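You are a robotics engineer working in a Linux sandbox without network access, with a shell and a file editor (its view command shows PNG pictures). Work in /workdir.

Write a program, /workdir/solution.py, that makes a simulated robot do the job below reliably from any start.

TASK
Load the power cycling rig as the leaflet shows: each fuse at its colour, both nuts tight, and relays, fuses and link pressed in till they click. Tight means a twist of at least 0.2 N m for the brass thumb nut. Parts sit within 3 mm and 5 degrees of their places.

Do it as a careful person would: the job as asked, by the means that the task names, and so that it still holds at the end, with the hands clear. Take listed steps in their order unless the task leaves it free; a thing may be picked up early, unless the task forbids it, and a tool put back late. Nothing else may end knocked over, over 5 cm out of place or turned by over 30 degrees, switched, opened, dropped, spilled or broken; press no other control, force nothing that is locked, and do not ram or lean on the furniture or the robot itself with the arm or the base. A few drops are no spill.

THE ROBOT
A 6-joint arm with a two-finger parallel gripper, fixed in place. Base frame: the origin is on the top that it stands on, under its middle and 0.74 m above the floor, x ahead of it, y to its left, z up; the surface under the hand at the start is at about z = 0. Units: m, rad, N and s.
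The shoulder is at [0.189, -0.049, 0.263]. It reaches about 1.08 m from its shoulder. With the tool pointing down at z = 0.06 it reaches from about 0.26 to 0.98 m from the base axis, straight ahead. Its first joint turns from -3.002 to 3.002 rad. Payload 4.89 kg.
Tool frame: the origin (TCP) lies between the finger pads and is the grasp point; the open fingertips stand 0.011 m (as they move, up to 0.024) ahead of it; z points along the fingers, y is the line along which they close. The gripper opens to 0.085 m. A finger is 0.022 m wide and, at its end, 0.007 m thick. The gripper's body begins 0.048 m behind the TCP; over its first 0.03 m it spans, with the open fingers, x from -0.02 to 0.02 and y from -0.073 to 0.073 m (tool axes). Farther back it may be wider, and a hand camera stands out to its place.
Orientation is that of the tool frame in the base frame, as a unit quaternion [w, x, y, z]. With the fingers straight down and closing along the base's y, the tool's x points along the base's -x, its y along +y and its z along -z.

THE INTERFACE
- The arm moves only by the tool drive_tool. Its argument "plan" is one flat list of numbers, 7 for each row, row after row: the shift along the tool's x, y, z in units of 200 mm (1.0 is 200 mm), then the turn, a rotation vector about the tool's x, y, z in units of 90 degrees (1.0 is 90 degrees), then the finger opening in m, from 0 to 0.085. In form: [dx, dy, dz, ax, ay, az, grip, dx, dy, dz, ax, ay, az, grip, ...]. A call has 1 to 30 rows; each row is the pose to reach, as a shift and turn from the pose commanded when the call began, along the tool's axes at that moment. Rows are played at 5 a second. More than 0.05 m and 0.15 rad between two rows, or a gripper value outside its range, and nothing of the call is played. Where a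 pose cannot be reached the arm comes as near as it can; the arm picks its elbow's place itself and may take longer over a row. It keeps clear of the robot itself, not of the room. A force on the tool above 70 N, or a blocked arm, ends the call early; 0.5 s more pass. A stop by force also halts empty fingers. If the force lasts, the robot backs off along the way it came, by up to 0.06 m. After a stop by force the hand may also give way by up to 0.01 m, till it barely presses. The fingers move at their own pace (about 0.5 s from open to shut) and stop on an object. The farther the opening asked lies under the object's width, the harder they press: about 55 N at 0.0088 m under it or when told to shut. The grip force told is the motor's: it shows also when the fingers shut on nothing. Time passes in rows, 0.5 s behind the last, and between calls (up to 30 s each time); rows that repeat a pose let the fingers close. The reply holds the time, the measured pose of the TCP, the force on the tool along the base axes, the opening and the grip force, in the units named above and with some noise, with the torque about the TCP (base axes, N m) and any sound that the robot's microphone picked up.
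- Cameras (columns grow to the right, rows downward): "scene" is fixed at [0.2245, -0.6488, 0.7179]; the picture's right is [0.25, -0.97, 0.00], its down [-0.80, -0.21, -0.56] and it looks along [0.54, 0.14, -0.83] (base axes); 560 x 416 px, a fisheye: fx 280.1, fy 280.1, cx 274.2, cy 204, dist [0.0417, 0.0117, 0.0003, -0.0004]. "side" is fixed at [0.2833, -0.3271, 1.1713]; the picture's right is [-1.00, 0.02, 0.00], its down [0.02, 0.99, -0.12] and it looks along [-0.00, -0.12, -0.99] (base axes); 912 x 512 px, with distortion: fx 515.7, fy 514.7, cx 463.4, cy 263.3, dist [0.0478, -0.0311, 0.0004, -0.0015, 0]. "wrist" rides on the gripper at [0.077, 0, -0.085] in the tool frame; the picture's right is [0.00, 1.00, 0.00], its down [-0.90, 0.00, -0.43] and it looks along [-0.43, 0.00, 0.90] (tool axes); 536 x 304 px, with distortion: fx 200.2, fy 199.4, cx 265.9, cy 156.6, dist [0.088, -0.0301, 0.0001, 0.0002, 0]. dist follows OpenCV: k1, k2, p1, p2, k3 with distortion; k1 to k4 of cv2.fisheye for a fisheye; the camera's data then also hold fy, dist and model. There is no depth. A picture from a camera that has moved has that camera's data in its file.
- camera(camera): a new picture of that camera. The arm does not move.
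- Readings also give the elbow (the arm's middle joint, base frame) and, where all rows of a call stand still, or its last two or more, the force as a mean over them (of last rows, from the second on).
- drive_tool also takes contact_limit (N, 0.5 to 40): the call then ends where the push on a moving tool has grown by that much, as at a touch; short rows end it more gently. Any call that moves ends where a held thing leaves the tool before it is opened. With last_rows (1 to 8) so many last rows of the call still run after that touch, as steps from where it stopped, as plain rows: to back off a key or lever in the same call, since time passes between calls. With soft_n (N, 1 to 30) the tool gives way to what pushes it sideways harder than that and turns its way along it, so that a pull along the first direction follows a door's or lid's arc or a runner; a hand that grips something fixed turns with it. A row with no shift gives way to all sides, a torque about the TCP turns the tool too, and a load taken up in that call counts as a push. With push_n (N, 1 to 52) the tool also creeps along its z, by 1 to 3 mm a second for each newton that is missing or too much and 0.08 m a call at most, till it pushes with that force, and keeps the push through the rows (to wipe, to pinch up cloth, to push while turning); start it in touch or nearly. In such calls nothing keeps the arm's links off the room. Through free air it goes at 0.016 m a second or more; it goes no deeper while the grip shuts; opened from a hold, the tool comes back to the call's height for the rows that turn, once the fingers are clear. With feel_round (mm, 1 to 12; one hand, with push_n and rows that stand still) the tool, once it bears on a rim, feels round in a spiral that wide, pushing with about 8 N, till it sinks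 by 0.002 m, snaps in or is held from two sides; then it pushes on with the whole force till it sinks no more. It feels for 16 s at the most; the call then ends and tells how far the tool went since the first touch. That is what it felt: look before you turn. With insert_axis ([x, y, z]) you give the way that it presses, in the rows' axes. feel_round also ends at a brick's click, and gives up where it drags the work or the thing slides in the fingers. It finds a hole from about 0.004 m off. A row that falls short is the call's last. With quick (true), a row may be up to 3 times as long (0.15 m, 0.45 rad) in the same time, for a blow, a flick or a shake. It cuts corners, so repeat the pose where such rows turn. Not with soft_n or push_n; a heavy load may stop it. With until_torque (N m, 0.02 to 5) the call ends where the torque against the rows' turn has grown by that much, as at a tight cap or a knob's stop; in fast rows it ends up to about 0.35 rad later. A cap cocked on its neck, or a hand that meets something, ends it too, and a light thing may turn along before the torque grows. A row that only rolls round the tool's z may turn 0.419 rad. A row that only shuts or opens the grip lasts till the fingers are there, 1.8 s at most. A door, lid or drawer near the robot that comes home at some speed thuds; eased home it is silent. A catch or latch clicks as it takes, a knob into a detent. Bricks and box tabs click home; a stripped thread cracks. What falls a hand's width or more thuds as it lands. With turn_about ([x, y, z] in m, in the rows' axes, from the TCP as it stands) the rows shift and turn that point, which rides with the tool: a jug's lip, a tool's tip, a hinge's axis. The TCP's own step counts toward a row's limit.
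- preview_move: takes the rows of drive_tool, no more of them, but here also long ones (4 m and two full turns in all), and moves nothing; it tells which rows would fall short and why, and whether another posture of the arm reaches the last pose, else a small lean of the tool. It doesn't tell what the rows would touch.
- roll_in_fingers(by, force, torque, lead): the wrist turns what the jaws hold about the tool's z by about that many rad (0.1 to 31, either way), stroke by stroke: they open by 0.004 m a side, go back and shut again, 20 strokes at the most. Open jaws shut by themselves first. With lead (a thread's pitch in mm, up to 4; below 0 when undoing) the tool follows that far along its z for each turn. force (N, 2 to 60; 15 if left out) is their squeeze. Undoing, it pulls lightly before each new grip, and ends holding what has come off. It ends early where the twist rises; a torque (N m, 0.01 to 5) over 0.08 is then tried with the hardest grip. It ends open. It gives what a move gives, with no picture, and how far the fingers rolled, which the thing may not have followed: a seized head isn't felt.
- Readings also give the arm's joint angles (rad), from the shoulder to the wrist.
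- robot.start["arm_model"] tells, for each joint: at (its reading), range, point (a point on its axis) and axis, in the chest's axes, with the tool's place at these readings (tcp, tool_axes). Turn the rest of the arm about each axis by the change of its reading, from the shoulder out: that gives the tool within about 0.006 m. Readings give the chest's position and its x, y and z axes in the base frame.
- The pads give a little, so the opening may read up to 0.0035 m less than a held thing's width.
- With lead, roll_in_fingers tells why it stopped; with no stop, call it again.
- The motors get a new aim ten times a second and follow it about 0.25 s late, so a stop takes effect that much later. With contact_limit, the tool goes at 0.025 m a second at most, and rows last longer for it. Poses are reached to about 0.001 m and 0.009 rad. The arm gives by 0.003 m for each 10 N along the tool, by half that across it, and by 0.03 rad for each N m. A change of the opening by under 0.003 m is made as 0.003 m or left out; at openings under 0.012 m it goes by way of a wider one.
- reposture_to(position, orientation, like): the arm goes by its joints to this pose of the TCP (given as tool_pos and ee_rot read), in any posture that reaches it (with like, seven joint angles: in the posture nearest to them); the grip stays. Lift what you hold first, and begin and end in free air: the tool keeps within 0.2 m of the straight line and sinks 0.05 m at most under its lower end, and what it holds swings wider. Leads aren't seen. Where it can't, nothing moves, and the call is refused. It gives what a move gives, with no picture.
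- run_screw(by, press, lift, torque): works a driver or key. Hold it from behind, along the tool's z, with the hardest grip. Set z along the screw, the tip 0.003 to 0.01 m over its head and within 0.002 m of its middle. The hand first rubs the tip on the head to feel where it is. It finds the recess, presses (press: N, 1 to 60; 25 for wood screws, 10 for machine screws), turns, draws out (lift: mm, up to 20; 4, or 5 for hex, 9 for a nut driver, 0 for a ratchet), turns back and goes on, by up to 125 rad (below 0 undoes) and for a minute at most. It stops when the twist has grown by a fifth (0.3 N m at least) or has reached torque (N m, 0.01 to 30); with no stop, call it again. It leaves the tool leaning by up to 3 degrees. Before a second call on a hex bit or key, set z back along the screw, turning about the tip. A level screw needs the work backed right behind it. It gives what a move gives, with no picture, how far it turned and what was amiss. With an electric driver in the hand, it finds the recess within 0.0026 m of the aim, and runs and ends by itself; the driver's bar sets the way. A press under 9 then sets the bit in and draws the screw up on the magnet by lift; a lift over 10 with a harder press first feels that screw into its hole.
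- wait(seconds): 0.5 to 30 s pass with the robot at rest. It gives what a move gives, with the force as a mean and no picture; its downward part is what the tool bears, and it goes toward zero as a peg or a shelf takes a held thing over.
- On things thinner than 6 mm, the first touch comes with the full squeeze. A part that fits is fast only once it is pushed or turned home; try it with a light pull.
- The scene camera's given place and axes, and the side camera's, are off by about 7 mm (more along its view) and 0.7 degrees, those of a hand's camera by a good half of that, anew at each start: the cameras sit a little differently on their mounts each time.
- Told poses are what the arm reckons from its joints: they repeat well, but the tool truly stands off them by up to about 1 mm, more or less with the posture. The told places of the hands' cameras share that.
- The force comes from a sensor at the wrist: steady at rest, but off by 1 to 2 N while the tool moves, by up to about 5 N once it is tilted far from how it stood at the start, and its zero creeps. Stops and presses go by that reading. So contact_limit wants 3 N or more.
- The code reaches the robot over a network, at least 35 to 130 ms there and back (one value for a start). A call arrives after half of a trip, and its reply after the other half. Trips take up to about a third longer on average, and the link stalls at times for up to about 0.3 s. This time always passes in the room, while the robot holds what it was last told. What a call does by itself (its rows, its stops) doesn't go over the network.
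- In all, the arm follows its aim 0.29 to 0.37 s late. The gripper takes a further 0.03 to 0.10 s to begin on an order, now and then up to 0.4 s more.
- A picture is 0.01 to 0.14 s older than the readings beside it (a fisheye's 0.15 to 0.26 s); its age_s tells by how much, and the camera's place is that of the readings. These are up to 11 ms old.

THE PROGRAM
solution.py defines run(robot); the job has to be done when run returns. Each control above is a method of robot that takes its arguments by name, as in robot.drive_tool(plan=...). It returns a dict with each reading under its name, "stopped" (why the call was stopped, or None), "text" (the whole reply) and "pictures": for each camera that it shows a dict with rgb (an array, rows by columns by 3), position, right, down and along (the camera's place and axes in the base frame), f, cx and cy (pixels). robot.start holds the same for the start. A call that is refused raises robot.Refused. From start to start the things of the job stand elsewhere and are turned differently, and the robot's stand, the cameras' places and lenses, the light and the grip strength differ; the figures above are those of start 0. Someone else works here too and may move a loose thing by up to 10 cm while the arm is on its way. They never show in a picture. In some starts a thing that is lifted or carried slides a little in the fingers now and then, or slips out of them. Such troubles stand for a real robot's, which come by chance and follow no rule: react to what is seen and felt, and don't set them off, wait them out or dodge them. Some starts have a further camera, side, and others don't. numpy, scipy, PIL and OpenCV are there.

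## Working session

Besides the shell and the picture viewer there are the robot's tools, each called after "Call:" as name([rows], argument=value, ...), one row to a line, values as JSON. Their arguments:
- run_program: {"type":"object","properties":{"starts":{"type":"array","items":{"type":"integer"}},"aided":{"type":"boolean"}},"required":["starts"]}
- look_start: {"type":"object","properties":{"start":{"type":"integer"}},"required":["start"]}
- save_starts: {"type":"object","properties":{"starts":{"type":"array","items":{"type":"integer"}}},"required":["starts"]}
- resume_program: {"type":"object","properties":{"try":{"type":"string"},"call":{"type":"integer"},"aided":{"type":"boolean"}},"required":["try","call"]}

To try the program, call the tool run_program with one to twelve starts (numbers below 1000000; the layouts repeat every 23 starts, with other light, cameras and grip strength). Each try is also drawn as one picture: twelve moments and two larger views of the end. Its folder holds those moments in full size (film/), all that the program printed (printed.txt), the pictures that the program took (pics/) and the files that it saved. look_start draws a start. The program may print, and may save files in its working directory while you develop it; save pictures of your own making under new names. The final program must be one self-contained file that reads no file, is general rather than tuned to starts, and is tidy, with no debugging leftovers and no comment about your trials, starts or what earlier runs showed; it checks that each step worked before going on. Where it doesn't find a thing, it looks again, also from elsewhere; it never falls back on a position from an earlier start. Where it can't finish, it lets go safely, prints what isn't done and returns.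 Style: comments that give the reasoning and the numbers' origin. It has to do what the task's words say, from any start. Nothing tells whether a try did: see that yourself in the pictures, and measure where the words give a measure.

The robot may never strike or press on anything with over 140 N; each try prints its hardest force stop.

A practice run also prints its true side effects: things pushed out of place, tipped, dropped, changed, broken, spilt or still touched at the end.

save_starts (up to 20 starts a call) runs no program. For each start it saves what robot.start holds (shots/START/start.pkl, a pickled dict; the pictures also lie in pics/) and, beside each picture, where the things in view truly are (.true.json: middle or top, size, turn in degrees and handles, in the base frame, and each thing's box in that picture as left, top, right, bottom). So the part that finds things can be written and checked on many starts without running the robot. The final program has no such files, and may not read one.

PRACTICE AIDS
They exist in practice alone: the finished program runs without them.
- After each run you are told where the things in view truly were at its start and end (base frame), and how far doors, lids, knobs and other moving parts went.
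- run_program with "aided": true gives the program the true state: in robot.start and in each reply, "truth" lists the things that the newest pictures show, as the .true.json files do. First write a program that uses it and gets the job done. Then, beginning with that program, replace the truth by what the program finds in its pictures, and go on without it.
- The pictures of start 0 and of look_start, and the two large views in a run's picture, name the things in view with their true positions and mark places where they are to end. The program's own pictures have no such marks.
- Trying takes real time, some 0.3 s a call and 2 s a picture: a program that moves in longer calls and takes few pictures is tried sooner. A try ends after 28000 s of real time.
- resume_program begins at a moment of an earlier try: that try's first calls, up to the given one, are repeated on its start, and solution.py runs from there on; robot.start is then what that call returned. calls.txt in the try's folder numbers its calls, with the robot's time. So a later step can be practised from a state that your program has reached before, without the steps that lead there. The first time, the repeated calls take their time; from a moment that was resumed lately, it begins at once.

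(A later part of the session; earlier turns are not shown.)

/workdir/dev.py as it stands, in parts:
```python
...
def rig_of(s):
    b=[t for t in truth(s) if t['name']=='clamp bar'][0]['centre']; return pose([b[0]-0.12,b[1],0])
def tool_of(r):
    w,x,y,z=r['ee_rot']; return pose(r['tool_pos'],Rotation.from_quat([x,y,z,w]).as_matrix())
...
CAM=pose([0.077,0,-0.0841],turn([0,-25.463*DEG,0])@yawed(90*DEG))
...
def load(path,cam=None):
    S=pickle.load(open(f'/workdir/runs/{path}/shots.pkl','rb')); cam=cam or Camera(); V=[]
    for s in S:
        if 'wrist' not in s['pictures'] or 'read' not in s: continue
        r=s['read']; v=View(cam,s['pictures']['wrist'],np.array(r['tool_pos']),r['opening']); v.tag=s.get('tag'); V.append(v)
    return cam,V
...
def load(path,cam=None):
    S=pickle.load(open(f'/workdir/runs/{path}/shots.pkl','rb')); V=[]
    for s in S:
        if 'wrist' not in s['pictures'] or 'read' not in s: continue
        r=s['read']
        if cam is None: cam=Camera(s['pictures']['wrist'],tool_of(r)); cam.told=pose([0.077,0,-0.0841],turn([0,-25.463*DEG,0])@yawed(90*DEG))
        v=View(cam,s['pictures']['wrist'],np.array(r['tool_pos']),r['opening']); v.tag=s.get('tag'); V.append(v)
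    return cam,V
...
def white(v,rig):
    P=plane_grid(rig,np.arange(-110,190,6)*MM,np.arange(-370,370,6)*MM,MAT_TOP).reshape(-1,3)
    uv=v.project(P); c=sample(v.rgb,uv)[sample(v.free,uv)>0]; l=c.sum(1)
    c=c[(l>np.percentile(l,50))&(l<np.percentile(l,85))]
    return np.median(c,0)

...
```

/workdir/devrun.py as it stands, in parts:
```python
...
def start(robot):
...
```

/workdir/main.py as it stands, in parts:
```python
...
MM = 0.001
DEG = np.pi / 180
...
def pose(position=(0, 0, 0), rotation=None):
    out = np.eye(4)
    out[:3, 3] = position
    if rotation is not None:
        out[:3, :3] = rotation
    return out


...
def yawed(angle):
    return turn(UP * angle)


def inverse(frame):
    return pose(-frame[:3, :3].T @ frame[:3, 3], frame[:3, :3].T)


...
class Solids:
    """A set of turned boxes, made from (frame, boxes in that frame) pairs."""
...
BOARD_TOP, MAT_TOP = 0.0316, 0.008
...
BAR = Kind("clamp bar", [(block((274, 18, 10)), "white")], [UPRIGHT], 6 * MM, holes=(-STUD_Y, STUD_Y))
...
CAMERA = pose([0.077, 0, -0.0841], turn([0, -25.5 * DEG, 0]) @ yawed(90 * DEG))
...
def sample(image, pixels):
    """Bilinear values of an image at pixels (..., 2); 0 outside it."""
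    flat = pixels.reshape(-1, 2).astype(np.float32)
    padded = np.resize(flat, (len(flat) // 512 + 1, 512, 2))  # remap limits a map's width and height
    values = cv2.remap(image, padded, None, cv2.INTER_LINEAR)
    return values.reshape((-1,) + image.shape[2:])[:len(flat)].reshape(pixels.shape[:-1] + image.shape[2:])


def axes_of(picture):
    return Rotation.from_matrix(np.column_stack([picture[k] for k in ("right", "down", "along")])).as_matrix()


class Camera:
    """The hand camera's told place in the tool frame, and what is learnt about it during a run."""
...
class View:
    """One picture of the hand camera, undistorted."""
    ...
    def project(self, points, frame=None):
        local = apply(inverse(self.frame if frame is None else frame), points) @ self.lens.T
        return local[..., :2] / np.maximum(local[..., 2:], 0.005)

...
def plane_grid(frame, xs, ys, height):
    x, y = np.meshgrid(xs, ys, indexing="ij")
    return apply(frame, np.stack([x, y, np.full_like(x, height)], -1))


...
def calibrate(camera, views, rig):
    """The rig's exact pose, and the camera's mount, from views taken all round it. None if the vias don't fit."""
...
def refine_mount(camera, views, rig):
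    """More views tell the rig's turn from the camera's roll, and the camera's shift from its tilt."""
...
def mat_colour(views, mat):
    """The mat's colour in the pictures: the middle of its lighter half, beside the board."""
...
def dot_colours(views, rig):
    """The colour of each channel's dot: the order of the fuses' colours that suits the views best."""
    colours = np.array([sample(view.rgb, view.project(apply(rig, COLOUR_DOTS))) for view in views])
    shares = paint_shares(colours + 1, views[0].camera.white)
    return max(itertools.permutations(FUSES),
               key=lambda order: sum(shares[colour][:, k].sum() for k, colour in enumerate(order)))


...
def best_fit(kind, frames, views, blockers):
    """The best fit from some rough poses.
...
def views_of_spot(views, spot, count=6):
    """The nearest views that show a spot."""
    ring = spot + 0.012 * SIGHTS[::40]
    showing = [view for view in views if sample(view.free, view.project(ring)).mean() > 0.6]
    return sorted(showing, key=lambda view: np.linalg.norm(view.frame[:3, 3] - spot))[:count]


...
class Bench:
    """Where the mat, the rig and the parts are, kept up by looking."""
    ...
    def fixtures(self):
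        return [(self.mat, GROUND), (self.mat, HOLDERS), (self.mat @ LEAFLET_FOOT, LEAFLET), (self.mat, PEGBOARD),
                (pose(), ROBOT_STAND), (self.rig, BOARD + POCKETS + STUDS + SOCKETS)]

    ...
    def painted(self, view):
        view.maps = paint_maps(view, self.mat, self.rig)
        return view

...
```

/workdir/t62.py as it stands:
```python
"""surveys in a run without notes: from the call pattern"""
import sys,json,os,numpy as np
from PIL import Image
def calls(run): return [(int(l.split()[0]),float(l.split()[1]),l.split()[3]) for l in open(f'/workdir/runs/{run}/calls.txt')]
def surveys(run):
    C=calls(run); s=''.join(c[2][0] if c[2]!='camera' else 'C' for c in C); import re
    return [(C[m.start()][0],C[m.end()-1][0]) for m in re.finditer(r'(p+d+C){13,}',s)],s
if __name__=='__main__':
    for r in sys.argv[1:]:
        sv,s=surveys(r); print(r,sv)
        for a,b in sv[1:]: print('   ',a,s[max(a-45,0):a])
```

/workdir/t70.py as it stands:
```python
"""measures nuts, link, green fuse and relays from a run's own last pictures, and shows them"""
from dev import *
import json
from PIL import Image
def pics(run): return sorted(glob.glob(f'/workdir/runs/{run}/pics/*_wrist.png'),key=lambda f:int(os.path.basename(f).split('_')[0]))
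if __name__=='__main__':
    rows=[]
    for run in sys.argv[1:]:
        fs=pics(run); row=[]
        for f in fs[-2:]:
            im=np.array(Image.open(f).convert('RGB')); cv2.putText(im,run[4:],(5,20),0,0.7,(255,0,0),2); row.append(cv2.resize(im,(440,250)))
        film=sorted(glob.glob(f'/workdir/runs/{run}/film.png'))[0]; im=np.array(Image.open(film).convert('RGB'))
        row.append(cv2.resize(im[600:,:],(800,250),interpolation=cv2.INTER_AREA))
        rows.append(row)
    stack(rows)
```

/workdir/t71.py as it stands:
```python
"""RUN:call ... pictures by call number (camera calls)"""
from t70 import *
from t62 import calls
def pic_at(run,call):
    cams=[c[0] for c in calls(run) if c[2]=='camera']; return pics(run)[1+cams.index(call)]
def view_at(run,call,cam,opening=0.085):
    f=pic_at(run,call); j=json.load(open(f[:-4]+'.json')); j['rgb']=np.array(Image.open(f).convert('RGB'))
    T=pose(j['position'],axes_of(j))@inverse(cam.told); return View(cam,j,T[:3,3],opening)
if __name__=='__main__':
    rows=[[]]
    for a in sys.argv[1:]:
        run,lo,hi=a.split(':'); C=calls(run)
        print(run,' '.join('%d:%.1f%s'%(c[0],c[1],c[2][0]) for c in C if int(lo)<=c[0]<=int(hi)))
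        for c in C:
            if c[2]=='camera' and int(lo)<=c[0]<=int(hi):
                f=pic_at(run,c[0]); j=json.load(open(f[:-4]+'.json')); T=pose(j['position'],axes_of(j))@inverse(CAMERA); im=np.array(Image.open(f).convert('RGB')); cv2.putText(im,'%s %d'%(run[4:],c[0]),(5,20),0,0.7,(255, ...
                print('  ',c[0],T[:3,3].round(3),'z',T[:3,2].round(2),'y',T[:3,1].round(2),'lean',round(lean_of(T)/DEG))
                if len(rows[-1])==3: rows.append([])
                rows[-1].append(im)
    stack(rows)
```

```bash
cd /workdir && export OMP_NUM_THREADS=1 OPENBLAS_NUM_THREADS=1; python3 - <<'EOF'
from t62 import *
sv,s=surveys('033_start139'); print(sv); 
print(s[sv[1][0]-70:sv[1][0]])
for (a,b),(c,d) in zip(sv[1:],sv[2:]): print(b,c,s[b:c])
EOF
cat src/45_paint.py src/50_fit.py
```

```text
[(2, 59), (128, 201), (462, 879), (910, 1294)]
CpdpCdddddpdCddddddddpdCpdCpdCpdpCdddddpdCddddddddpdCpdCpdCpdpCddddddp
201 462 pdpCdddddpdCdddddddddddddddpdCpddCpdCpdpCdddddpddddpdCpddCpdCpdpCdddddpdCddddddddpdCpdCpdCpdCpdCpddCpdpCdddddpdCddddddddpdCpddCpdCpdpCdddddpddddpdCpdCpdCpdpCdddddpdCddddddddpdCpdCpdCpdpCdddddpddddpdCpddCpdCpdpCdddddpdCddddddddddpdCpdCpdCpddpCdddddpdCddddddddddp
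879 910 pdpCdddddpdCddddddddddddddddddp
# ---------------------------------------------------------------- telling paints apart

# Hue (middle and half width, degrees), then ranges of saturation and brightness, with the mat taken as white.
# Measured on the parts. Copper is "orange" and brass "yellow"; against the cream mat, white looks faintly blue.
PAINTS = {"orange": (22, 12, 0.20, 2, 0.3, 9), "yellow": (49, 13, 0.25, 2, 0.3, 9), "red": (357, 12, 0.22, 2, 0.2, 9),
          "green": (137, 22, 0.25, 2, 0.2, 9), "purple": (272, 20, 0.22, 2, 0.2, 9),
          "blue": (220, 10, 0.48, 2, 0.15, 9), "pink": (335, 22, 0.13, 0.36, 0.3, 9),
          "white": (215, 50, 0.05, 0.21, 0.4, 9), "black": (0, 999, -1, 0.45, -1, 0.42),
          "mat": (0, 999, -1, 0.06, 0.62, 1.07), "table": (203, 8, 0.28, 0.50, 0.45, 9),
          "board": (160, 11, 0.25, 2, 0.2, 9), "pocket": (41, 9, 0.10, 0.45, 0.15, 9)}
CLIPPED = 250  # a channel over this has lost its hue


def mat_colour(views, mat):
    """The mat's colour in the pictures: the middle of its lighter half, beside the board."""
    points = plane_grid(mat, np.arange(-110, 190, 6) * MM, np.r_[-370:-170:6, 170:370:6] * MM, MAT_TOP).reshape(-1, 3)
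    colours = np.concatenate([sample(view.rgb, view.project(points))[sample(view.free, view.project(points)) > 0]
                              for view in views])
    colours = colours[colours.max(1) < CLIPPED]
    return np.median(colours[colours.sum(1) > np.median(colours.sum(1))], 0)


def within(values, low, high, soft):
    return np.clip(np.minimum(values - low, high - values) / soft + 0.5, 0, 1)


def paint_shares(rgb, white):
    """For each paint, how surely (0 to 1) each pixel has it."""
    relative = (rgb / white).astype(np.float32)
    relative[..., 2] *= 1 + 0.035 * within(relative[..., 1], -1, 0.9, 0.2)  # the mat's shade is that much warmer
    hue, saturation, brightness = np.moveaxis(cv2.cvtColor(relative, cv2.COLOR_RGB2HSV), -1, 0)
    shares = {name: within((hue - middle + 180) % 360 - 180, -half, half, 6)
              * within(saturation, pale, deep, 0.03 + 0.3 * max(pale, 0)) * within(brightness, dark, light, 0.15)
              for name, (middle, half, pale, deep, dark, light) in PAINTS.items()}
    # An overexposed spot may be the mat as well as something white.
    burnt = within(rgb[..., 0], CLIPPED, 999, 6) * (saturation < 0.2)
    shares["mat"] *= (1 - burnt) * within(relative[..., 2] - relative[..., 0], -1, 0.025 * brightness, 0.03)
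    shares["white"] += burnt * (0.4 - shares["white"])
    return shares


def paint_maps(view, mat, rig):
    """For each paint, what each pixel says for a part's face of that paint showing there: from 1 down to -1.

    Bare mat, table or board speaks against it. Glare hardly does, nor anything else, which may stand in front."""
    shares = paint_shares(cv2.GaussianBlur(view.rgb, (0, 0), 0.7), view.camera.white)
    holders, board = view.outline_of(mat, HOLDERS, 3), view.outline_of(rig, BOARD + POCKETS + STUDS, 3)
    dull = view.rgb[..., 0] < 0.85 * view.camera.white[0]
    # The holders and the rig have paints of their own that would pass for a part's.
    shares["white"] *= 1 - holders * dull
    shares["black"] *= 1 - np.maximum(holders, view.outline_of(rig, SOCKETS, 3))
    shares["green"] *= 1 - board * shares["board"]
    for paint in ("yellow", "orange"):
        shares[paint] *= 1 - board * shares["pocket"]
    bare = np.max([shares["mat"] * (1 - np.maximum(holders, board)), shares["table"], shares["board"] * board], 0)
    return {paint: np.float16(cv2.GaussianBlur(1.2 * shares[paint] - 0.2 - 0.8 * bare, (0, 0), 1.0) * view.free)
            for paint in {paint for kind in KIT for paint in kind.paints}}


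def dot_colours(views, rig):
    """The colour of each channel's dot: the order of the fuses' colours that suits the views best."""
    colours = np.array([sample(view.rgb, view.project(apply(rig, COLOUR_DOTS))) for view in views])
    shares = paint_shares(colours + 1, views[0].camera.white)
    return max(itertools.permutations(FUSES),
               key=lambda order: sum(shares[colour][:, k].sum() for k, colour in enumerate(order)))
# ---------------------------------------------------------------- fitting a part's model to pictures

def edge_pulls(edges, own, frame, view, blockers, reach):
    """Looks across each visible model edge for the picture's nearest edge, up to `reach` pixels away.

    Returns how far off it lies (px), how sure that is (0 to 1), and how the model edge moves across
    the picture with a small step of `frame`."""
    eye = apply(inverse(frame), view.frame[:3, 3])
    sight = unit(eye - edges[:, :3])
    # The two edges of a face that is seen edge-on would blur into one.
    edges = edges[np.maximum(np.sum(sight * edges[:, 6:9], 1), np.sum(sight * edges[:, 9:12], 1)) > 0.07]
    edges = edges[~own.hide(edges[:, :3], eye) & ~blockers.hide(apply(frame, edges[:, :3]), view.frame[:3, 3])]
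    to_camera = inverse(view.frame) @ frame
    seen = apply(to_camera, edges[:, :3]) @ view.lens.T
    pixels = seen[:, :2] / np.maximum(seen[:, 2:], 0.005)
    keep = sample(view.free, pixels) > 0
    edges, seen, pixels = edges[keep], seen[keep], pixels[keep]
    by_point = (view.lens[:2] - pixels[:, :, None] * view.lens[2]) / seen[:, 2:, None] @ to_camera[:3, :3]
    along = unit(np.einsum("nij,nj->ni", by_point, edges[:, 3:6]))
    across = along[:, ::-1] * [1, -1]
    moves = np.einsum("ni,nij->nj", across, by_point)

    offsets = np.arange(-reach - 1, reach + 1.1, 0.5)
    lines = pixels[:, None] + offsets[:, None] * across[:, None]
    colours = sum(sample(view.tones, lines + k * along[:, None]) for k in (-1, 0, 1)) / 3
    contrast = np.linalg.norm(colours[:, 2:] - colours[:, :-2], axis=-1)
    before, middle, after = contrast[:, :-2], contrast[:, 1:-1], contrast[:, 2:]
    offsets = offsets[2:-2]
    # A faint edge where it is expected counts for more than a strong one farther off.
    sure = middle ** 2 / (middle ** 2 + FAINT_EDGE ** 2) * (middle >= np.maximum(before, after))
    best = np.arange(len(edges)), (sure * np.exp(-(offsets / reach) ** 2)).argmax(1)
    peak = (after - before)[best] / np.maximum(2 * (2 * middle - before - after)[best], 1e-6)
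    return offsets[best[1]] + 0.5 * np.clip(peak, -1, 1), sure[best], np.hstack([moves, np.cross(edges[:, :3], moves)])


def fit_edges(kind, frame, views, blockers, spread=(4 * MM,) * 3 + (0.3,) * 3, reaches=(3, 2, 2, 1.5, 1.5)):
    """Moves a part's pose onto the edges in the views. Also returns how well each point on them is then matched.

    `spread` is how far it may be off along and about its own axes."""
    start, firmness = frame, np.diag(1 / np.square(spread))
    for reach in reaches:
        off, sure, moves = (np.concatenate(column) for column in
                            zip(*[edge_pulls(kind.edges, kind.core, frame, view, blockers, reach) for view in views]))
        # Neighbouring points on an edge err together, so each counts as good to a pixel only.
        weights = sure / (1 + (off / (0.35 * reach)) ** 2) ** 2
        moved = inverse(start) @ frame
        frame = nudged(frame, np.linalg.solve(moves.T @ (moves * weights[:, None]) + firmness, moves.T @ (weights * off)
                                              - firmness @ np.r_[moved[:3, 3], rotvec_of(moved[:3, :3])]))
    return frame, sure * np.exp(-(off / 0.7) ** 2)


def paint_scores(kind, frames, views):
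    """For each pose, the area (m2) that shows the kind's paints less that which doesn't, and the area in view."""
    points = np.c_[kind.points, np.ones(len(kind.points))].T.astype(np.float32)
    sums = np.zeros((len(frames), 2))
    for view in views:
        in_camera = inverse(view.frame) @ frames
        eyes = -np.einsum("nji,nj->ni", in_camera[:, :3, :3], in_camera[:, :3, 3])
        x, y, depth = np.moveaxis((view.lens @ in_camera[:, :3]).astype(np.float32) @ points, 1, 0)
        height, depth = len(view.free), np.maximum(depth, 0.005)
        rows = np.clip(y / depth, 0, height - 1) + (height * kind.paint).astype(np.float32)
        values = cv2.remap(view.stacked(kind.paints), x / depth, rows, cv2.INTER_LINEAR)
        sums += np.einsum("ns,nsc->nc", kind.shown[(eyes @ SIGHTS.T).argmax(1)], values)
    return sums.T / len(views)


def resting(kind, spot, rotation):
    """The pose of a part that rests on a spot, turned so."""
    return pose(spot - UP * (kind.corners @ rotation.T)[:, 2].min(), rotation)


def distinct(frames, apart):
    """The frames less those that are like an earlier one, or like it turned half round."""
    alike = ((np.linalg.norm(frames[:, None, :3, 3] - frames[None, :, :3, 3], axis=-1) < apart)
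             & (frames[:, :3, 2] @ frames[:, :3, 2].T > 0.96) & (np.abs(frames[:, :3, 0] @ frames[:, :3, 0].T) > 0.96))
    return frames[~np.tril(alike, -1).any(1)]


def breed(kind, chains, worth, sizes, tilt, random):
    """Improves poses by keeping the best of random steps that shrink; level ones, or with `tilt` any."""
    brood, stride = 12, np.maximum(kind.size / 8, 3 * MM)
    for size in sizes:
        young = np.repeat(chains, brood, 0)
        scale = size * (np.arange(len(young))[:, None] % brood > 0)  # each brood keeps its parent
        young[:, :3, 3] += np.einsum("nij,nj->ni", young[:, :3, :3], random.normal(0, scale * stride)) * [1, 1, tilt]
        turns = random.normal(0, scale * np.array([tilt, tilt, 1]) * 9 * MM / kind.size.max())
        young[:, :3, :3] = Rotation.from_rotvec(turns).as_matrix() @ young[:, :3, :3]
        values = worth(young).reshape(len(chains), brood)
        best = young.reshape(-1, brood, 4, 4)[np.arange(len(chains)), values.argmax(1)]
        chains = distinct(best[np.argsort(-values.max(1))], 1.4 * stride.max())[:max(8, len(chains) - 1)]
    return chains


def search_pose(kind, spot, views, ground, random):
    """Likely poses of a part near a spot on the ground: some that lie flat, as most do, and some that needn't."""
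    def worth(frames):
        points = np.einsum("nij,cj->nci", frames[:, :3, :3], [*kind.corners, kind.middle]) + frames[:, None, :3, 3]
        lowest = ground.distance(points).min(1)
        # Sinking into the ground costs more than hovering, since it may lie on something.
        sunk = np.maximum(-lowest - MM, 0)
        return paint_scores(kind, frames, views)[0] - 0.002 * np.abs(lowest) - 0.01 * sunk - 8 * sunk ** 2

    chains = []
    for lying in LYING:
        frames = np.array([resting(kind, spot, yawed(yaw) @ lying) for yaw in np.arange(0, 360, 2.25) * DEG])
        offsets = random.normal(0, np.maximum(kind.size / 6, 4 * MM), (len(frames), 3))
        frames[:, :3, 3] += np.einsum("nij,nj->ni", frames[:, :3, :3], offsets) * [1, 1, 0]
        chains += [quarter[worth(quarter).argmax()] for quarter in np.split(frames, 4)]
    flat = breed(kind, np.array(chains), worth, np.geomspace(1, 0.2, 12), False, random)
    return [*flat[:5], *breed(kind, flat, worth, np.geomspace(1, 0.1, 40), True, random)[:5]]


def fitted_part(kind, frame, views, blockers, **how):
    """A part fitted to the views from a rough pose, with the merit of that fit."""
    frame, matched = fit_edges(kind, frame, views, blockers, **how)
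    # A view shows about 0.4 of all edges. Where far fewer show, a good share of them is no proof.
    edge_share = matched.sum() / max(len(matched), 0.17 * len(kind.edges) * min(len(views), 3))
    score, area = paint_scores(kind, frame[None], views)[:, 0]
    return Part(kind, frame, edge_share + 0.5 * score / max(area, 1e-4))


def best_of(parts, views):
    """Of several fits of one part, the likeliest: sound, accounting for most of its paint, and upright if in doubt."""
    kind, frames = parts[0].kind, np.array([part.frame for part in parts])
    painted = paint_scores(kind, frames, views)[0]
    upright = (frames[:, 2, 2] > 0.55) * (len(kind.paints) == 1)
    return parts[np.argmax([part.merit for part in parts] + 0.5 * painted / max(painted.max(), 1e-4) + 0.1 * upright)]


def best_fit(kind, frames, views, blockers):
    """The best fit from some rough poses.

    It may have caught on the wrong edges, so it is tried again slid lengthways, turned over, and slightly tipped."""
    changes = ([pose([x, 0, 0]) for x in np.r_[-15:0:3, 3:16:3] * MM if abs(x) < kind.size[0] / 6]
               + [pose(2 * kind.middle, UPSIDE_DOWN)]
               + [pose(rotation=turn(axis * tip * MM / (kind.size * (1 - axis)).max()))
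                  for axis in np.eye(3) for tip in (-4.5, 4.5)])
    best, last = best_of([fitted_part(kind, frame, views, blockers) for frame in frames], views), 0.4
    while best.merit > last + 0.04:
        last = best.merit
        best = best_of([best] + [fitted_part(kind, best.frame @ change, views, blockers) for change in changes], views)
    return best


def spots_of(paint, views, grid, known):
    """The points of a grid on the ground above which the views agree on a paint, outside `known` solids; best first."""
    levels = grid + UP * np.reshape([0.010, 0.026, 0.040, 0.054], (4, 1, 1, 1))
    sums = sum(sample(view.stacked([paint]), view.project(levels)) for view in views)
    shares = np.maximum(sums[..., 0] / (sums[..., 1] + 1), 0) * (known.distance(levels) > 5 * MM)
    # Only on the rig can a part that fell lie higher up, on the pockets or on the parts in them.
    on_rig = grid[..., 2] > MAT_TOP
    shares[2:] *= on_rig
    # A part makes a narrow peak; glare makes a wide one, which is taken off.
    share = cv2.GaussianBlur(shares.max(0), (0, 0), 1.3) - 0.7 * cv2.GaussianBlur(shares.max(0), (0, 0), 6)
    peaks = (share == cv2.dilate(share, np.ones((7, 7)))) & (share > 0.03) & (sums[0, ..., 1] > 1.5)
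    floors = grid + UP * (0.014 * shares.argmax(0) * on_rig)[..., None]
    return floors[peaks][np.argsort(-share[peaks])]


def views_of_spot(views, spot, count=6):
    """The nearest views that show a spot."""
    ring = spot + 0.012 * SIGHTS[::40]
    showing = [view for view in views if sample(view.free, view.project(ring)).mean() > 0.6]
    return sorted(showing, key=lambda view: np.linalg.norm(view.frame[:3, 3] - spot))[:count]


def held_part(part, view, trust):
    """Where a part is in the fingers now (frames in the tool's). The pads leave it free to slide and turn.

    An edge behind it may pass for one of its own, so the picture has to outweigh the `trust` in its known pose."""
    hand, closing = Solids([(view.tool, hand_boxes(view.opening))]), np.abs(part.frame[1, :3]) > 0.9
    middle, down = part.frame[:3, 3], -view.tool[2, :3]
    sight = unit((middle - CAMERA[:3, 3]) * [1, 0, 1])
    across = np.cross([0, 1, 0], sight)
    fits = []
    for far, (angle, loose) in itertools.product(np.arange(-3, 4) * 1.5 * MM, ((0, 0.3), (0, 2), (-6, 2), (6, 2))):
        slid = pose(middle + across * far, turn([0, angle * DEG, 0]) @ part.frame[:3, :3])
        spread = np.r_[np.where(closing, 0.4, 1) * MM, np.where(closing, loose, 0.5) * DEG]
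        frame, matched = fit_edges(part.kind, view.tool @ slid, [view], hand, spread)
        frame = inverse(view.tool) @ frame
        share = (matched.sum() + 5) / (len(matched) + 10)  # a few points say little either way
        change = (0.08 * abs((frame[:3, 3] - middle) @ across) / MM
                  + 0.05 * abs(rotvec_of(frame[:3, :3] @ part.frame[:3, :3].T)[1]) / DEG)
        fits.append((share - trust * change, share, frame))
    _, share, frame = max(fits, key=lambda fit: fit[0])
    # One view hardly tells how far away it is, so it is taken to have moved along the sight as a slide downwards would.
    moved = (frame[:3, 3] - middle) @ across
    slide = np.clip(moved / (down @ across), 0, 2.5 * abs(moved)) if abs(moved) > MM else 0
    return Part(part.kind, shifted(frame, sight * ((middle + slide * down - frame[:3, 3]) @ sight)), share)
```

```bash
cd /workdir && export OMP_NUM_THREADS=1 OPENBLAS_NUM_THREADS=1; python3 t71.py 033_start139:868:893 033_start139:910:930 | cut -c1-400
```

```text
033_start139 868:1205.3d 869:1205.3c 870:1212.5p 871:1214.1d 872:1214.2c 873:1214.3p 874:1215.8d 875:1215.8c 876:1216.0p 877:1218.4d 878:1219.7d 879:1219.7c 880:1232.5p 881:1234.8d 882:1234.9p 883:1234.9c 884:1236.4d 885:1237.9d 886:1239.1d 887:1240.4d 888:1241.8d 889:1242.0p 890:1243.8d 891:1243.8c 892:1245.3d 893:1246.6d
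   869 [ 0.277 -0.578  0.142] z [-0.23  0.34 -0.91] y [-0.54 -0.83 -0.17] lean 24
   872 [ 0.455 -0.46   0.106] z [-0.21 -0.19 -0.96] y [-0.15 -0.96  0.22] lean 17
   875 [ 0.422 -0.631  0.12 ] z [ 0.24  0.22 -0.95] y [ 0.06 -0.98 -0.21] lean 19
   879 [ 0.478 -0.471  0.107] z [ 0.17 -0.3  -0.94] y [ 0.25  0.94 -0.25] lean 20
   883 [ 0.464 -0.571  0.088] z [ 0.02 -0.18 -0.98] y [-1.    0.03 -0.03] lean 10
   891 [ 0.299 -0.578  0.146] z [ 0.   -0.17 -0.98] y [-1.  0. -0.] lean 10
033_start139 910:1266.6p 911:1268.8d 912:1268.9c 913:1269.0p 914:1270.7d 915:1270.7c 916:1271.0p 917:1272.6d 918:1272.6c 919:1276.0p 920:1277.7d 921:1277.7c 922:1277.8p 923:1279.5d 924:1279.5c 925:1279.7p 926:1281.6d 927:1281.6c 928:1283.2p 929:1285.0d 930:1285.1c
   912 [ 0.365 -0.47   0.148] z [ 0.15 -0.36 -0.92] y [ 0.11  0.93 -0.34] lean 23
   915 [ 0.32  -0.569  0.17 ] z [-0.05  0.27 -0.96] y [-0.34  0.9   0.27] lean 16
   918 [ 0.433 -0.562  0.122] z [-0.63  0.05 -0.77] y [0.08 1.   0.  ] lean 39
   921 [ 0.336 -0.59   0.166] z [ 0.08  0.35 -0.93] y [-0.28  0.91  0.31] lean 21
   924 [ 0.393 -0.51   0.153] z [-0.57 -0.17 -0.8 ] y [-0.43  0.89  0.12] lean 36
   927 [ 0.323 -0.456  0.212] z [ 0.1  -0.3  -0.95] y [ 0.13  0.95 -0.29] lean 19
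   930 [ 0.357 -0.486  0.117] z [ 0.19 -0.2  -0.96] y [-0.85  0.45 -0.26] lean 16
```

View /workdir/v/a.png

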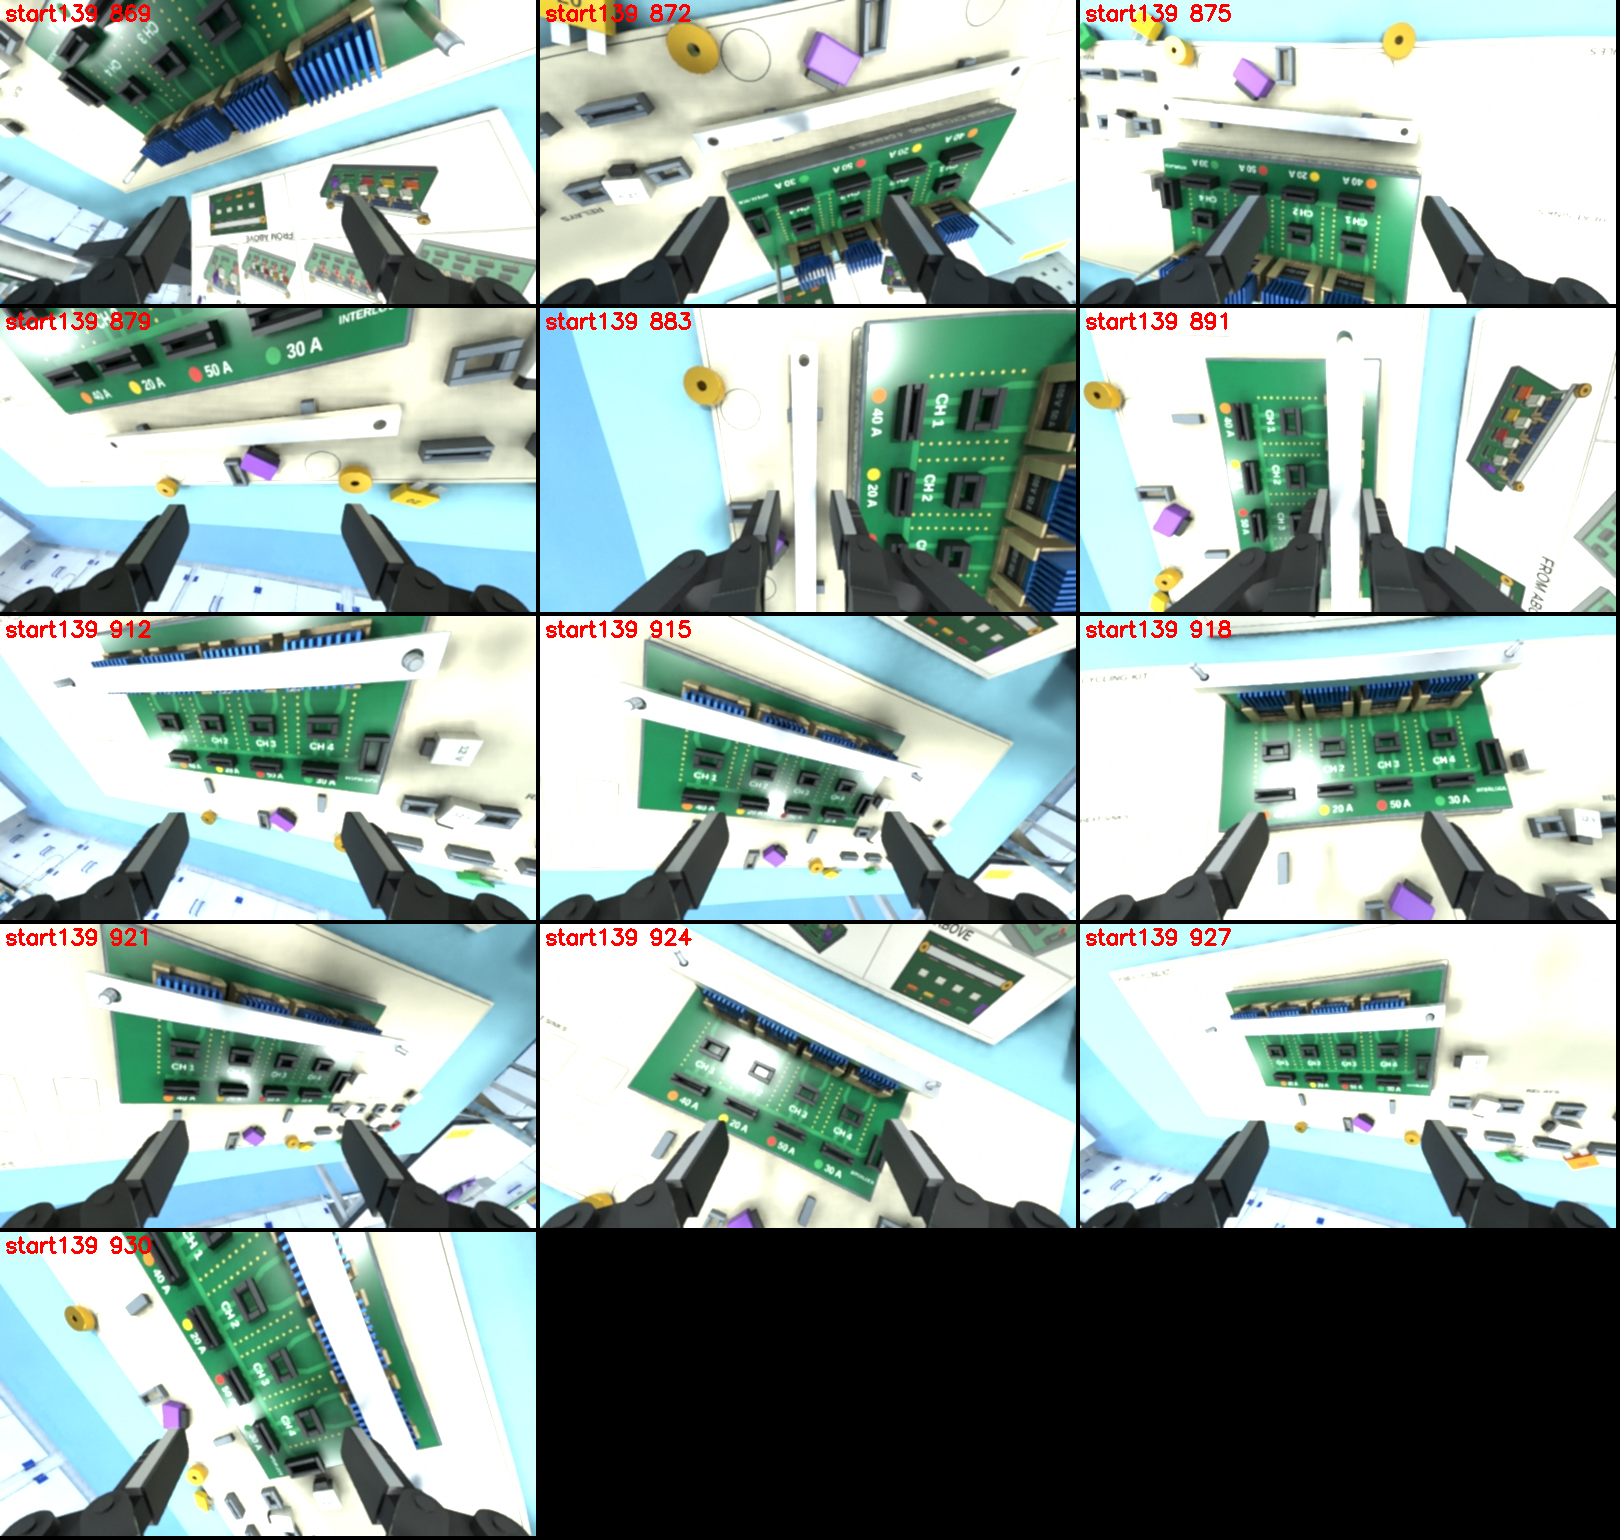

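```bash
cd /workdir && cat src/30_view.py; cat t17.py; sed -n 60,200p dev.py; cat t70.py | head -20
```

```text
# ---------------------------------------------------------------- pictures

# The hand camera's usual place in the tool frame (columns: right, down, along), for choosing where to look from.
CAMERA = pose([0.077, 0, -0.0841], turn([0, -25.5 * DEG, 0]) @ yawed(90 * DEG))
SIGHT_AHEAD = 9 * DEG  # the picture's upper edge looks 12 degrees outwards from the tool's z; this leaves a margin
FAINT_EDGE = 0.35  # step per pixel in `View.tones`, a few times the pictures' grain


def sample(image, pixels):
    """Bilinear values of an image at pixels (..., 2); 0 outside it."""
    flat = pixels.reshape(-1, 2).astype(np.float32)
    padded = np.resize(flat, (len(flat) // 512 + 1, 512, 2))  # remap limits a map's width and height
    values = cv2.remap(image, padded, None, cv2.INTER_LINEAR)
    return values.reshape((-1,) + image.shape[2:])[:len(flat)].reshape(pixels.shape[:-1] + image.shape[2:])


def axes_of(picture):
    return Rotation.from_matrix(np.column_stack([picture[k] for k in ("right", "down", "along")])).as_matrix()


class Camera:
    """The hand camera's told place in the tool frame, and what is learnt about it during a run."""

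    def __init__(self, picture, tool):
        self.told = inverse(tool) @ pose(picture["position"], axes_of(picture))
        self.mount_error = np.zeros(6)
        self.white = None

    @property
    def mount(self):
        return nudged(self.told, self.mount_error)


class View:
    """One picture of the hand camera, undistorted."""

    def __init__(self, camera, picture, tool_position, opening):
        self.camera, self.opening, self.maps, self.stack = camera, opening, {}, (None, None)
        self.lens = np.array([[picture["f"], 0, picture["cx"]], [0, picture.get("fy", picture["f"]), picture["cy"]],
                              [0, 0, 1]])
        rgb = np.asarray(picture["rgb"], np.float32)
        maps = cv2.initUndistortRectifyMap(self.lens, np.asarray(picture.get("dist", np.zeros(5)), float), None,
                                           self.lens, rgb.shape[1::-1], cv2.CV_32FC1)
        self.rgb = np.clip(cv2.remap(rgb, *maps, cv2.INTER_CUBIC), 0, 255)
        self.tones = cv2.GaussianBlur(np.sqrt(self.rgb + 8), (0, 0), 0.5)  # evens out edges in light and shade
        self.inside = cv2.erode(cv2.remap(np.ones(rgb.shape[:2], np.uint8), *maps, cv2.INTER_NEAREST),
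                                np.ones((5, 5)), borderValue=0)
        # The picture's axes are told with more digits than the tool's.
        self.tool = pose(tool_position, axes_of(picture) @ camera.told[:3, :3].T)
        self.free = self.inside * (1 - self.outline_of(self.tool, hand_boxes(opening), 7))

    @property
    def frame(self):
        return self.tool @ self.camera.mount

    def stacked(self, paints):
        """The maps of some paints, one under the other, with the free pixels as a second channel."""
        if self.stack[0] != paints:
            layers = [np.dstack([self.maps[paint], self.free]) for paint in paints]
            self.stack = (paints, np.vstack(layers).astype(np.float32))
        return self.stack[1]

    def project(self, points, frame=None):
        local = apply(inverse(self.frame if frame is None else frame), points) @ self.lens.T
        return local[..., :2] / np.maximum(local[..., 2:], 0.005)

    def outline_of(self, frame, boxes, grow):
        """Mask of the pixels that boxes (low and high corners in `frame`) cover."""
        mask = np.zeros(self.inside.shape, np.uint8)
        for box in boxes:
            corners = self.project(apply(frame, corners_of(box)))
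            cv2.fillConvexPoly(mask, cv2.convexHull(np.clip(corners, -5000, 5000).round().astype(np.int32)), 1)
        return cv2.dilate(mask, np.ones((grow, grow)))
from dev import *
from geo import tpose
KN={'test module':MODULE,'heat sink':SINK,'clamp bar':BAR,'plug-in relay':RELAY,**{c+' fuse':k for c,k in FUSES.items()}}
def err(kind,f,t,dx):
    d=np.linalg.norm(f[:3,3]-dx-t['centre'])*1000; tilt=angle_between(f[:3,2],UP)/DEG
    if kind is BAR: tilt=min(tilt,180-tilt)
    return d,abs(tilt-t['tilt'])
class A: pass
def job(s):
    cam,V,rig=dataset(s); V=V[5:]; cam.white=mat_colour(V,rig); a=A(); b=Bench(a); b.mat=b.rig=rig; b.colours=['orange','yellow','red','green']; t0=time.time()
    P=b.parts_in([b.painted(v) for v in V],b.ground_grid(apply(rig,[0.05,0,0]),0.22,0.48))
    pickle.dump((rig,[(p.kind.name,p.frame,p.merit) for p in P]),open(f'v/parts{s}.pkl','wb'))
    dx=rig[:3,3]-rig_of(s%23)[:3,3]-[0.0007,0,0]; out='%d n=%d %.0fs min %.2f'%(s,len(P),time.time()-t0,min(p.merit for p in P))
    for t in truth(s%23):
        kind=KN[t['name']]; c=[p for p in P if p.kind is kind]
        if not c: out+=' none '+kind.name; continue
        p=min(c,key=lambda p:err(kind,p.frame,t,dx)[0]); d,an=err(kind,p.frame,t,dx)
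        if d>2.5 or an>8: out+=' | %s d%.1f a%.0f m%.2f'%(kind.name,d,an,p.merit)
    print(out,flush=True)
if __name__=='__main__':
    import multiprocessing as mp
    cv2.setNumThreads(1)
    with mp.Pool(2) as p: p.map(job,ALL,1)
        r=int(round((x-x0)/res)); im[r,::5]=(255,0,0); cv2.putText(im,'%d'%x,(0,r-2),0,0.4,(255,0,255),1)
    for y in np.arange(np.ceil(y0/step)*step,y1,step):
        r=int(round((y-y0)/res)); im[::5,r]=(255,0,0); cv2.putText(im,'%d'%y,(r+1,10),0,0.4,(255,0,255),1)
    return im
def stack(rows,f='/workdir/v/a.png'):
    rows=[np.hstack([np.pad(i,((0,max(j.shape[0] for j in r)-i.shape[0]+4),(0,4),(0,0))) for i in r]) for r in rows]
    W=max(i.shape[1] for i in rows)
    cv2.imwrite(f,np.vstack([np.pad(i,((0,0),(0,W-i.shape[1]),(0,0))) for i in rows])[:,:,::-1])
import rec
def views_of(run,cam=None):
    """all wrist views of a logged run, with the index of the call"""
    L=rec.read(run); last=L[0][2]; cam=cam or Camera(last['pictures']['wrist'],tool_of(last)); V=[]
    for i,(n,kw,r) in enumerate(L):
        if n in('drive_tool','wait','roll_in_fingers','reposture_to'): last=r
        if n=='camera' and 'wrist' in r['pictures']:
            v=View(cam,r['pictures']['wrist'],np.array(last['tool_pos']),last['opening']); v.call=i; V.append(v)
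    return cam,V
def load(path,cam=None):
    S=pickle.load(open(f'/workdir/runs/{path}/shots.pkl','rb')); V=[]
    for s in S:
        if 'wrist' not in s['pictures'] or 'read' not in s: continue
        r=s['read']
        if cam is None: cam=Camera(s['pictures']['wrist'],tool_of(r)); cam.told=pose([0.077,0,-0.0841],turn([0,-25.463*DEG,0])@yawed(90*DEG))
        v=View(cam,s['pictures']['wrist'],np.array(r['tool_pos']),r['opening']); v.tag=s.get('tag'); V.append(v)
    return cam,V
import os,glob
SETS={s:f'015_start{s}' for s in (23,24,26,27,28,29,30,31,32,34,35,37)}; SETS.update({25:'014_start25',33:'014_start33'})
def dataset(s):
    """camera, [overview, 4 cal, 11 survey], rig"""
    cam,V=load(f'008_start{s}') if s<23 else views_of(SETS[s]); f=f'/workdir/cal{s}.pkl'
    if not os.path.exists(f):
        rig=calibrate(cam,V[1:5],find_board(V[0])); rig=refine_mount(cam,V[1:],rig); pickle.dump((cam.mount_error,rig),open(f,'wb'))
    cam.mount_error,rig=pickle.load(open(f,'rb')); return cam,V,rig
ALL=[0,5,13,15]+sorted(SETS)

def white(v,rig):
    P=plane_grid(rig,np.arange(-110,190,6)*MM,np.arange(-370,370,6)*MM,MAT_TOP).reshape(-1,3)
    uv=v.project(P); c=sample(v.rgb,uv)[sample(v.free,uv)>0]; l=c.sum(1)
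    c=c[(l>np.percentile(l,50))&(l<np.percentile(l,85))]
    return np.median(c,0)

K={k.name:k for k in KIT}
def notes(run):
    f=open(f'/workdir/runs/{run}/notes.pkl','rb'); out=[]
    while True:
        try: out.append(pickle.load(f))
        except (EOFError,pickle.UnpicklingError): return out
def part_of(t): return Part(K[t[0]],t[1],t[2])
class Run:
    def __init__(s,run):
        s.name=run=os.path.basename(glob.glob(f'/workdir/runs/{run}')[0]); s.L=rec.read(run); s.N=notes(run); st=s.L[0][2]; s.cam=Camera(st['pictures']['wrist'],tool_of(st))
        if s.N: s.cam.mount_error=s.N[-1]['mount']; s.cam.white=s.N[-1]['white']
    def reading(s,i):
        while s.L[i][0] in('camera','preview_move'): i-=1
        return s.L[i][2]
    def view(s,i,b=None):
        r=s.reading(i); v=View(s.cam,s.L[i][2]['pictures']['wrist'],np.array(r['tool_pos']),r['opening']); v.call=i
        return b.painted(v) if b else v
    def pics(s,a=0,b=10**9): return [i for i,l in enumerate(s.L) if l[0]=='camera' and a<=i<=b]
    def tagged(s,tag): return [n for n in s.N if n['tag']==tag]
    def at(s,call,tag=None): return [n for n in s.N if n['call']==call and tag in(None,n['tag'])][0]
    def bench(s,n):
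        class A: pass
        a=A(); a.camera=s.cam; b=Bench(a); b.mat,b.rig=n['mat'],n['rig']; b.loose=[part_of(t) for t in n['loose']]; b.fitted=[part_of(t) for t in n['fitted']]; return b
def crop(v,part=None,k=4,r=40,at=None,col=(255,0,0),frame=None):
    im=big(v,k); f=frame if frame is not None else (part.frame if part else None)
    if part is not None:
        E=part.kind.edges; eye=apply(inverse(f),v.frame[:3,3]); d=eye-E[:,:3]
        E=E[np.maximum((d*E[:,6:9]).sum(1),(d*E[:,9:12]).sum(1))>0]; E=E[~part.kind.core.hide(E[:,:3],eye)]; dots(im,v.project(apply(f,E[:,:3])),k,r=0.7,col=col)
    c=v.project(f[:3,3] if at is None else at).round().astype(int); c=np.clip(c,r,[535-r,303-r])
    return im[(c[1]-r)*k:(c[1]+r)*k,(c[0]-r)*k:(c[0]+r)*k]
"""measures nuts, link, green fuse and relays from a run's own last pictures, and shows them"""
from dev import *
import json
from PIL import Image
def pics(run): return sorted(glob.glob(f'/workdir/runs/{run}/pics/*_wrist.png'),key=lambda f:int(os.path.basename(f).split('_')[0]))
if __name__=='__main__':
    rows=[]
    for run in sys.argv[1:]:
        fs=pics(run); row=[]
        for f in fs[-2:]:
            im=np.array(Image.open(f).convert('RGB')); cv2.putText(im,run[4:],(5,20),0,0.7,(255,0,0),2); row.append(cv2.resize(im,(440,250)))
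        film=sorted(glob.glob(f'/workdir/runs/{run}/film.png'))[0]; im=np.array(Image.open(film).convert('RGB'))
        row.append(cv2.resize(im[600:,:],(800,250),interpolation=cv2.INTER_AREA))
        rows.append(row)
    stack(rows)
```

```bash
cd /workdir && cat > rr.py <<'EOF'
"""a run without notes, from its saved pictures"""
from t71 import *
from t62 import surveys
from geo import tpose
class RR:
    def __init__(s,run):
        s.run=run; s.start=int(run.split('start')[1]); s.C=calls(run); s.cams=[c[0] for c in s.C if c[2]=='camera']; s.files=dict(zip(s.cams,pics(run)[1:]))
        f=pics(run)[0]; j=json.load(open(f[:-4]+'.json')); s.cam=Camera(j,pose()); 
        st=pickle.load(open(f'/workdir/shots/{s.start%23}/start.pkl','rb')); s.cam.told=Camera(j,tool_of(st)).told
        if np.linalg.norm(s.cam.told-CAMERA)>0.004: s.cam.told=CAM
        class A: pass
        a=A(); a.camera=s.cam; b=s.b=Bench(a); cf=f'/workdir/v/cal_{run}.pkl'
        z={c:json.load(open(s.files[c][:-4]+'.json'))['position'][2] for c in s.cams[:24]}
        over=[c for c in z if z[c]>0.36]; rest=[c for c in z if c>over[-1]]; s.first=rest[:4]+[c for c in rest[4:15] if abs(z[c]-0.23)<0.003]
        if not os.path.exists(cf):
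            V=[s.view(c,False) for c in s.first]; rough=rig_of(s.start%23)
            rig=calibrate(s.cam,V[:4],rough); rig=refine_mount(s.cam,V,rig); pickle.dump((s.cam.mount_error,rig,mat_colour(V[4:],rig),dot_colours_(s,V,rig)),open(cf,'wb'))
        s.cam.mount_error,rig,s.cam.white,b.colours=pickle.load(open(cf,'rb')); b.mat=b.rig=rig
    def view(s,c,paint=True,opening=0.085):
        f=s.files[c]; j=json.load(open(f[:-4]+'.json')); j['rgb']=np.array(Image.open(f).convert('RGB'))
        T=pose(j['position'],axes_of(j))@inverse(s.cam.told); v=View(s.cam,j,T[:3,3],opening); v.call=c
        return s.b.painted(v) if paint else v
    def views(s,lo,hi): return [s.view(c) for c in s.cams if lo<=c<=hi]
def dot_colours_(s,V,rig):
    s.cam.white=mat_colour(V[4:],rig); return dot_colours(V[:4],rig)
RUNS=[os.path.basename(r) for p in ('024','028','033') for r in sorted(glob.glob(f'/workdir/runs/{p}_*'))]
if __name__=='__main__':
    for run in RUNS:
        R=RR(run); V=[R.view(c) for c in R.first]; b=R.b
        P=plane_grid(b.mat,np.arange(-110,190,6)*MM,np.r_[-370:-170:6,170:370:6]*MM,MAT_TOP).reshape(-1,3)
        col=np.concatenate([sample(v.rgb,v.project(P))[sample(v.free,v.project(P))>0] for v in V[4:]])
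        f=b.mat@pose([0.12,0,0.021],yawed(90*DEG)); S=Solids(b.fixtures()); sh=views_of_spot(V,f[:3,3]); p=best_fit(BAR,[f],sh,S)
        print(run,len(V),'white',R.cam.white.round(),'burnt %.2f %.2f'%((col[:,0]>250).mean(),(col.min(1)>250).mean()),'bar %.2f'%p.merit,((p.frame-f)[:3,3]/MM).round(1),flush=True)
EOF
export OMP_NUM_THREADS=1 OPENBLAS_NUM_THREADS=1; time python3 rr.py
```

```text
024_start100 15 white [231. 233. 208.] burnt 0.14 0.00 bar 0.99 [-1.  -0.3 -0.8]
024_start101 15 white [228. 225. 204.] burnt 0.02 0.00 bar 1.05 [-0.9 -0.  -0.4]
024_start103 15 white [218. 218. 194.] burnt 0.01 0.00 bar 1.09 [-0.8 -0.2 -0.2]
024_start104 15 white [210. 205. 178.] burnt 0.00 0.00 bar 1.01 [-0.9 -0.  -0.4]
024_start82 15 white [212. 212. 198.] burnt 0.00 0.00 bar 1.17 [-1.  -0.  -0.4]
024_start85 15 white [215. 212. 177.] burnt 0.00 0.00 bar 1.05 [-0.9  0.3 -0.3]
024_start88 15 white [216. 205. 181.] burnt 0.00 0.00 bar 1.07 [-1.   0.  -0.4]
024_start89 15 white [190. 193. 187.] burnt 0.00 0.00 bar 0.94 [-1.1 -0.4 -0.5]
024_start90 15 white [232. 232. 207.] burnt 0.03 0.00 bar 0.95 [-0.9 -0.2 -0.4]
024_start93 15 white [234. 229. 203.] burnt 0.00 0.00 bar 1.06 [-1.  -0.1 -0.2]
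024_start97 15 white [218. 211. 195.] burnt 0.00 0.00 bar 0.95 [-0.8 -0.3 -0.9]
024_start99 15 white [235. 228. 207.] burnt 0.06 0.00 bar 1.05 [-0.8 -0.3 -0.5]
028_start115 15 white [228. 234. 221.] burnt 0.03 0.01 bar 1.05 [-1.   0.1 -0.2]
028_start117 15 white [226. 230. 211.] burnt 0.00 0.00 bar 0.99 [-1.1 -0.1 -0.7]
028_start118 15 white [232. 225. 208.] burnt 0.09 0.00 bar 0.93 [-0.7 -0.6 -0.8]
028_start119 15 white [232. 230. 209.] burnt 0.07 0.00 bar 1.03 [-1.  -0.1 -0.3]
028_start120 15 white [218. 221. 204.] burnt 0.00 0.00 bar 1.11 [-1.1 -0.1 -0.1]
028_start121 15 white [232. 233. 217.] burnt 0.03 0.00 bar 1.15 [-1.  -0.  -0.4]
028_start125 15 white [228. 227. 197.] burnt 0.01 0.00 bar 1.00 [-1.1 -0.3 -0.5]
028_start129 15 white [214. 225. 212.] burnt 0.00 0.00 bar 0.94 [-0.8 -0.3 -0.7]
028_start130 15 white [236. 229. 211.] burnt 0.05 0.00 bar 1.07 [-1.  -0.2 -0.3]
028_start132 15 white [236. 235. 210.] burnt 0.23 0.00 bar 1.03 [-0.8 -0.1 -0.5]
028_start133 15 white [226. 228. 213.] burnt 0.09 0.04 bar 1.03 [-1.  -0.3 -0.6]
028_start137 15 white [222. 230. 217.] burnt 0.09 0.04 bar 1.03 [-0.8  0.  -0.2]
033_start139 15 white [230. 233. 210.] burnt 0.72 0.56 bar 0.69 [-0.9 -0.2 -1.3]
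033_start140 15 white [229. 232. 212.] burnt 0.03 0.00 bar 1.04 [-0.8 -0.2 -0.8]
033_start143 15 white [227. 223. 193.] burnt 0.01 0.00 bar 1.03 [-1.1 -0.  -0.4]
033_start145 15 white [216. 217. 195.] burnt 0.00 0.00 bar 1.09 [-0.9  0.2 -0.3]
033_start147 15 white [235. 234. 207.] burnt 0.48 0.14 bar 1.01 [-1.  -0.1 -0.4]
033_start148 15 white [236. 236. 210.] burnt 0.30 0.03 bar 0.97 [-1.  -0.2 -0.4]
033_start150 15 white [225. 223. 204.] burnt 0.00 0.00 bar 1.08 [-0.9 -0.2 -0.3]
033_start152 15 white [230. 227. 211.] burnt 0.03 0.00 bar 1.07 [-0.9 -0.2 -0.3]
033_start153 15 white [237. 233. 207.] burnt 0.21 0.01 bar 1.04 [-0.9 -0.2 -0.4]Traceback (most recent call last):
  File "/workdir/rr.py", line 29, in <module>
    R=RR(run); V=[R.view(c) for c in R.first]; b=R.b
  File "/workdir/rr.py", line 17, in __init__
    rig=calibrate(s.cam,V[:4],rough); rig=refine_mount(s.cam,V,rig); pickle.dump((s.cam.mount_error,rig,mat_colour(V[4:],rig),dot_colours_(s,V,rig)),open(cf,'wb'))
                                                                                                        ~~~~~~~~~~^^^^^^^^^^^
  File "/workdir/main.py", line 731, in mat_colour
    colours = np.concatenate([sample(view.rgb, view.project(points))[sample(view.free, view.project(points)) > 0]
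                              for view in views])
ValueError: need at least one array to concatenate

real	2m16.599s
user	2m17.580s
sys	0m1.345s
```

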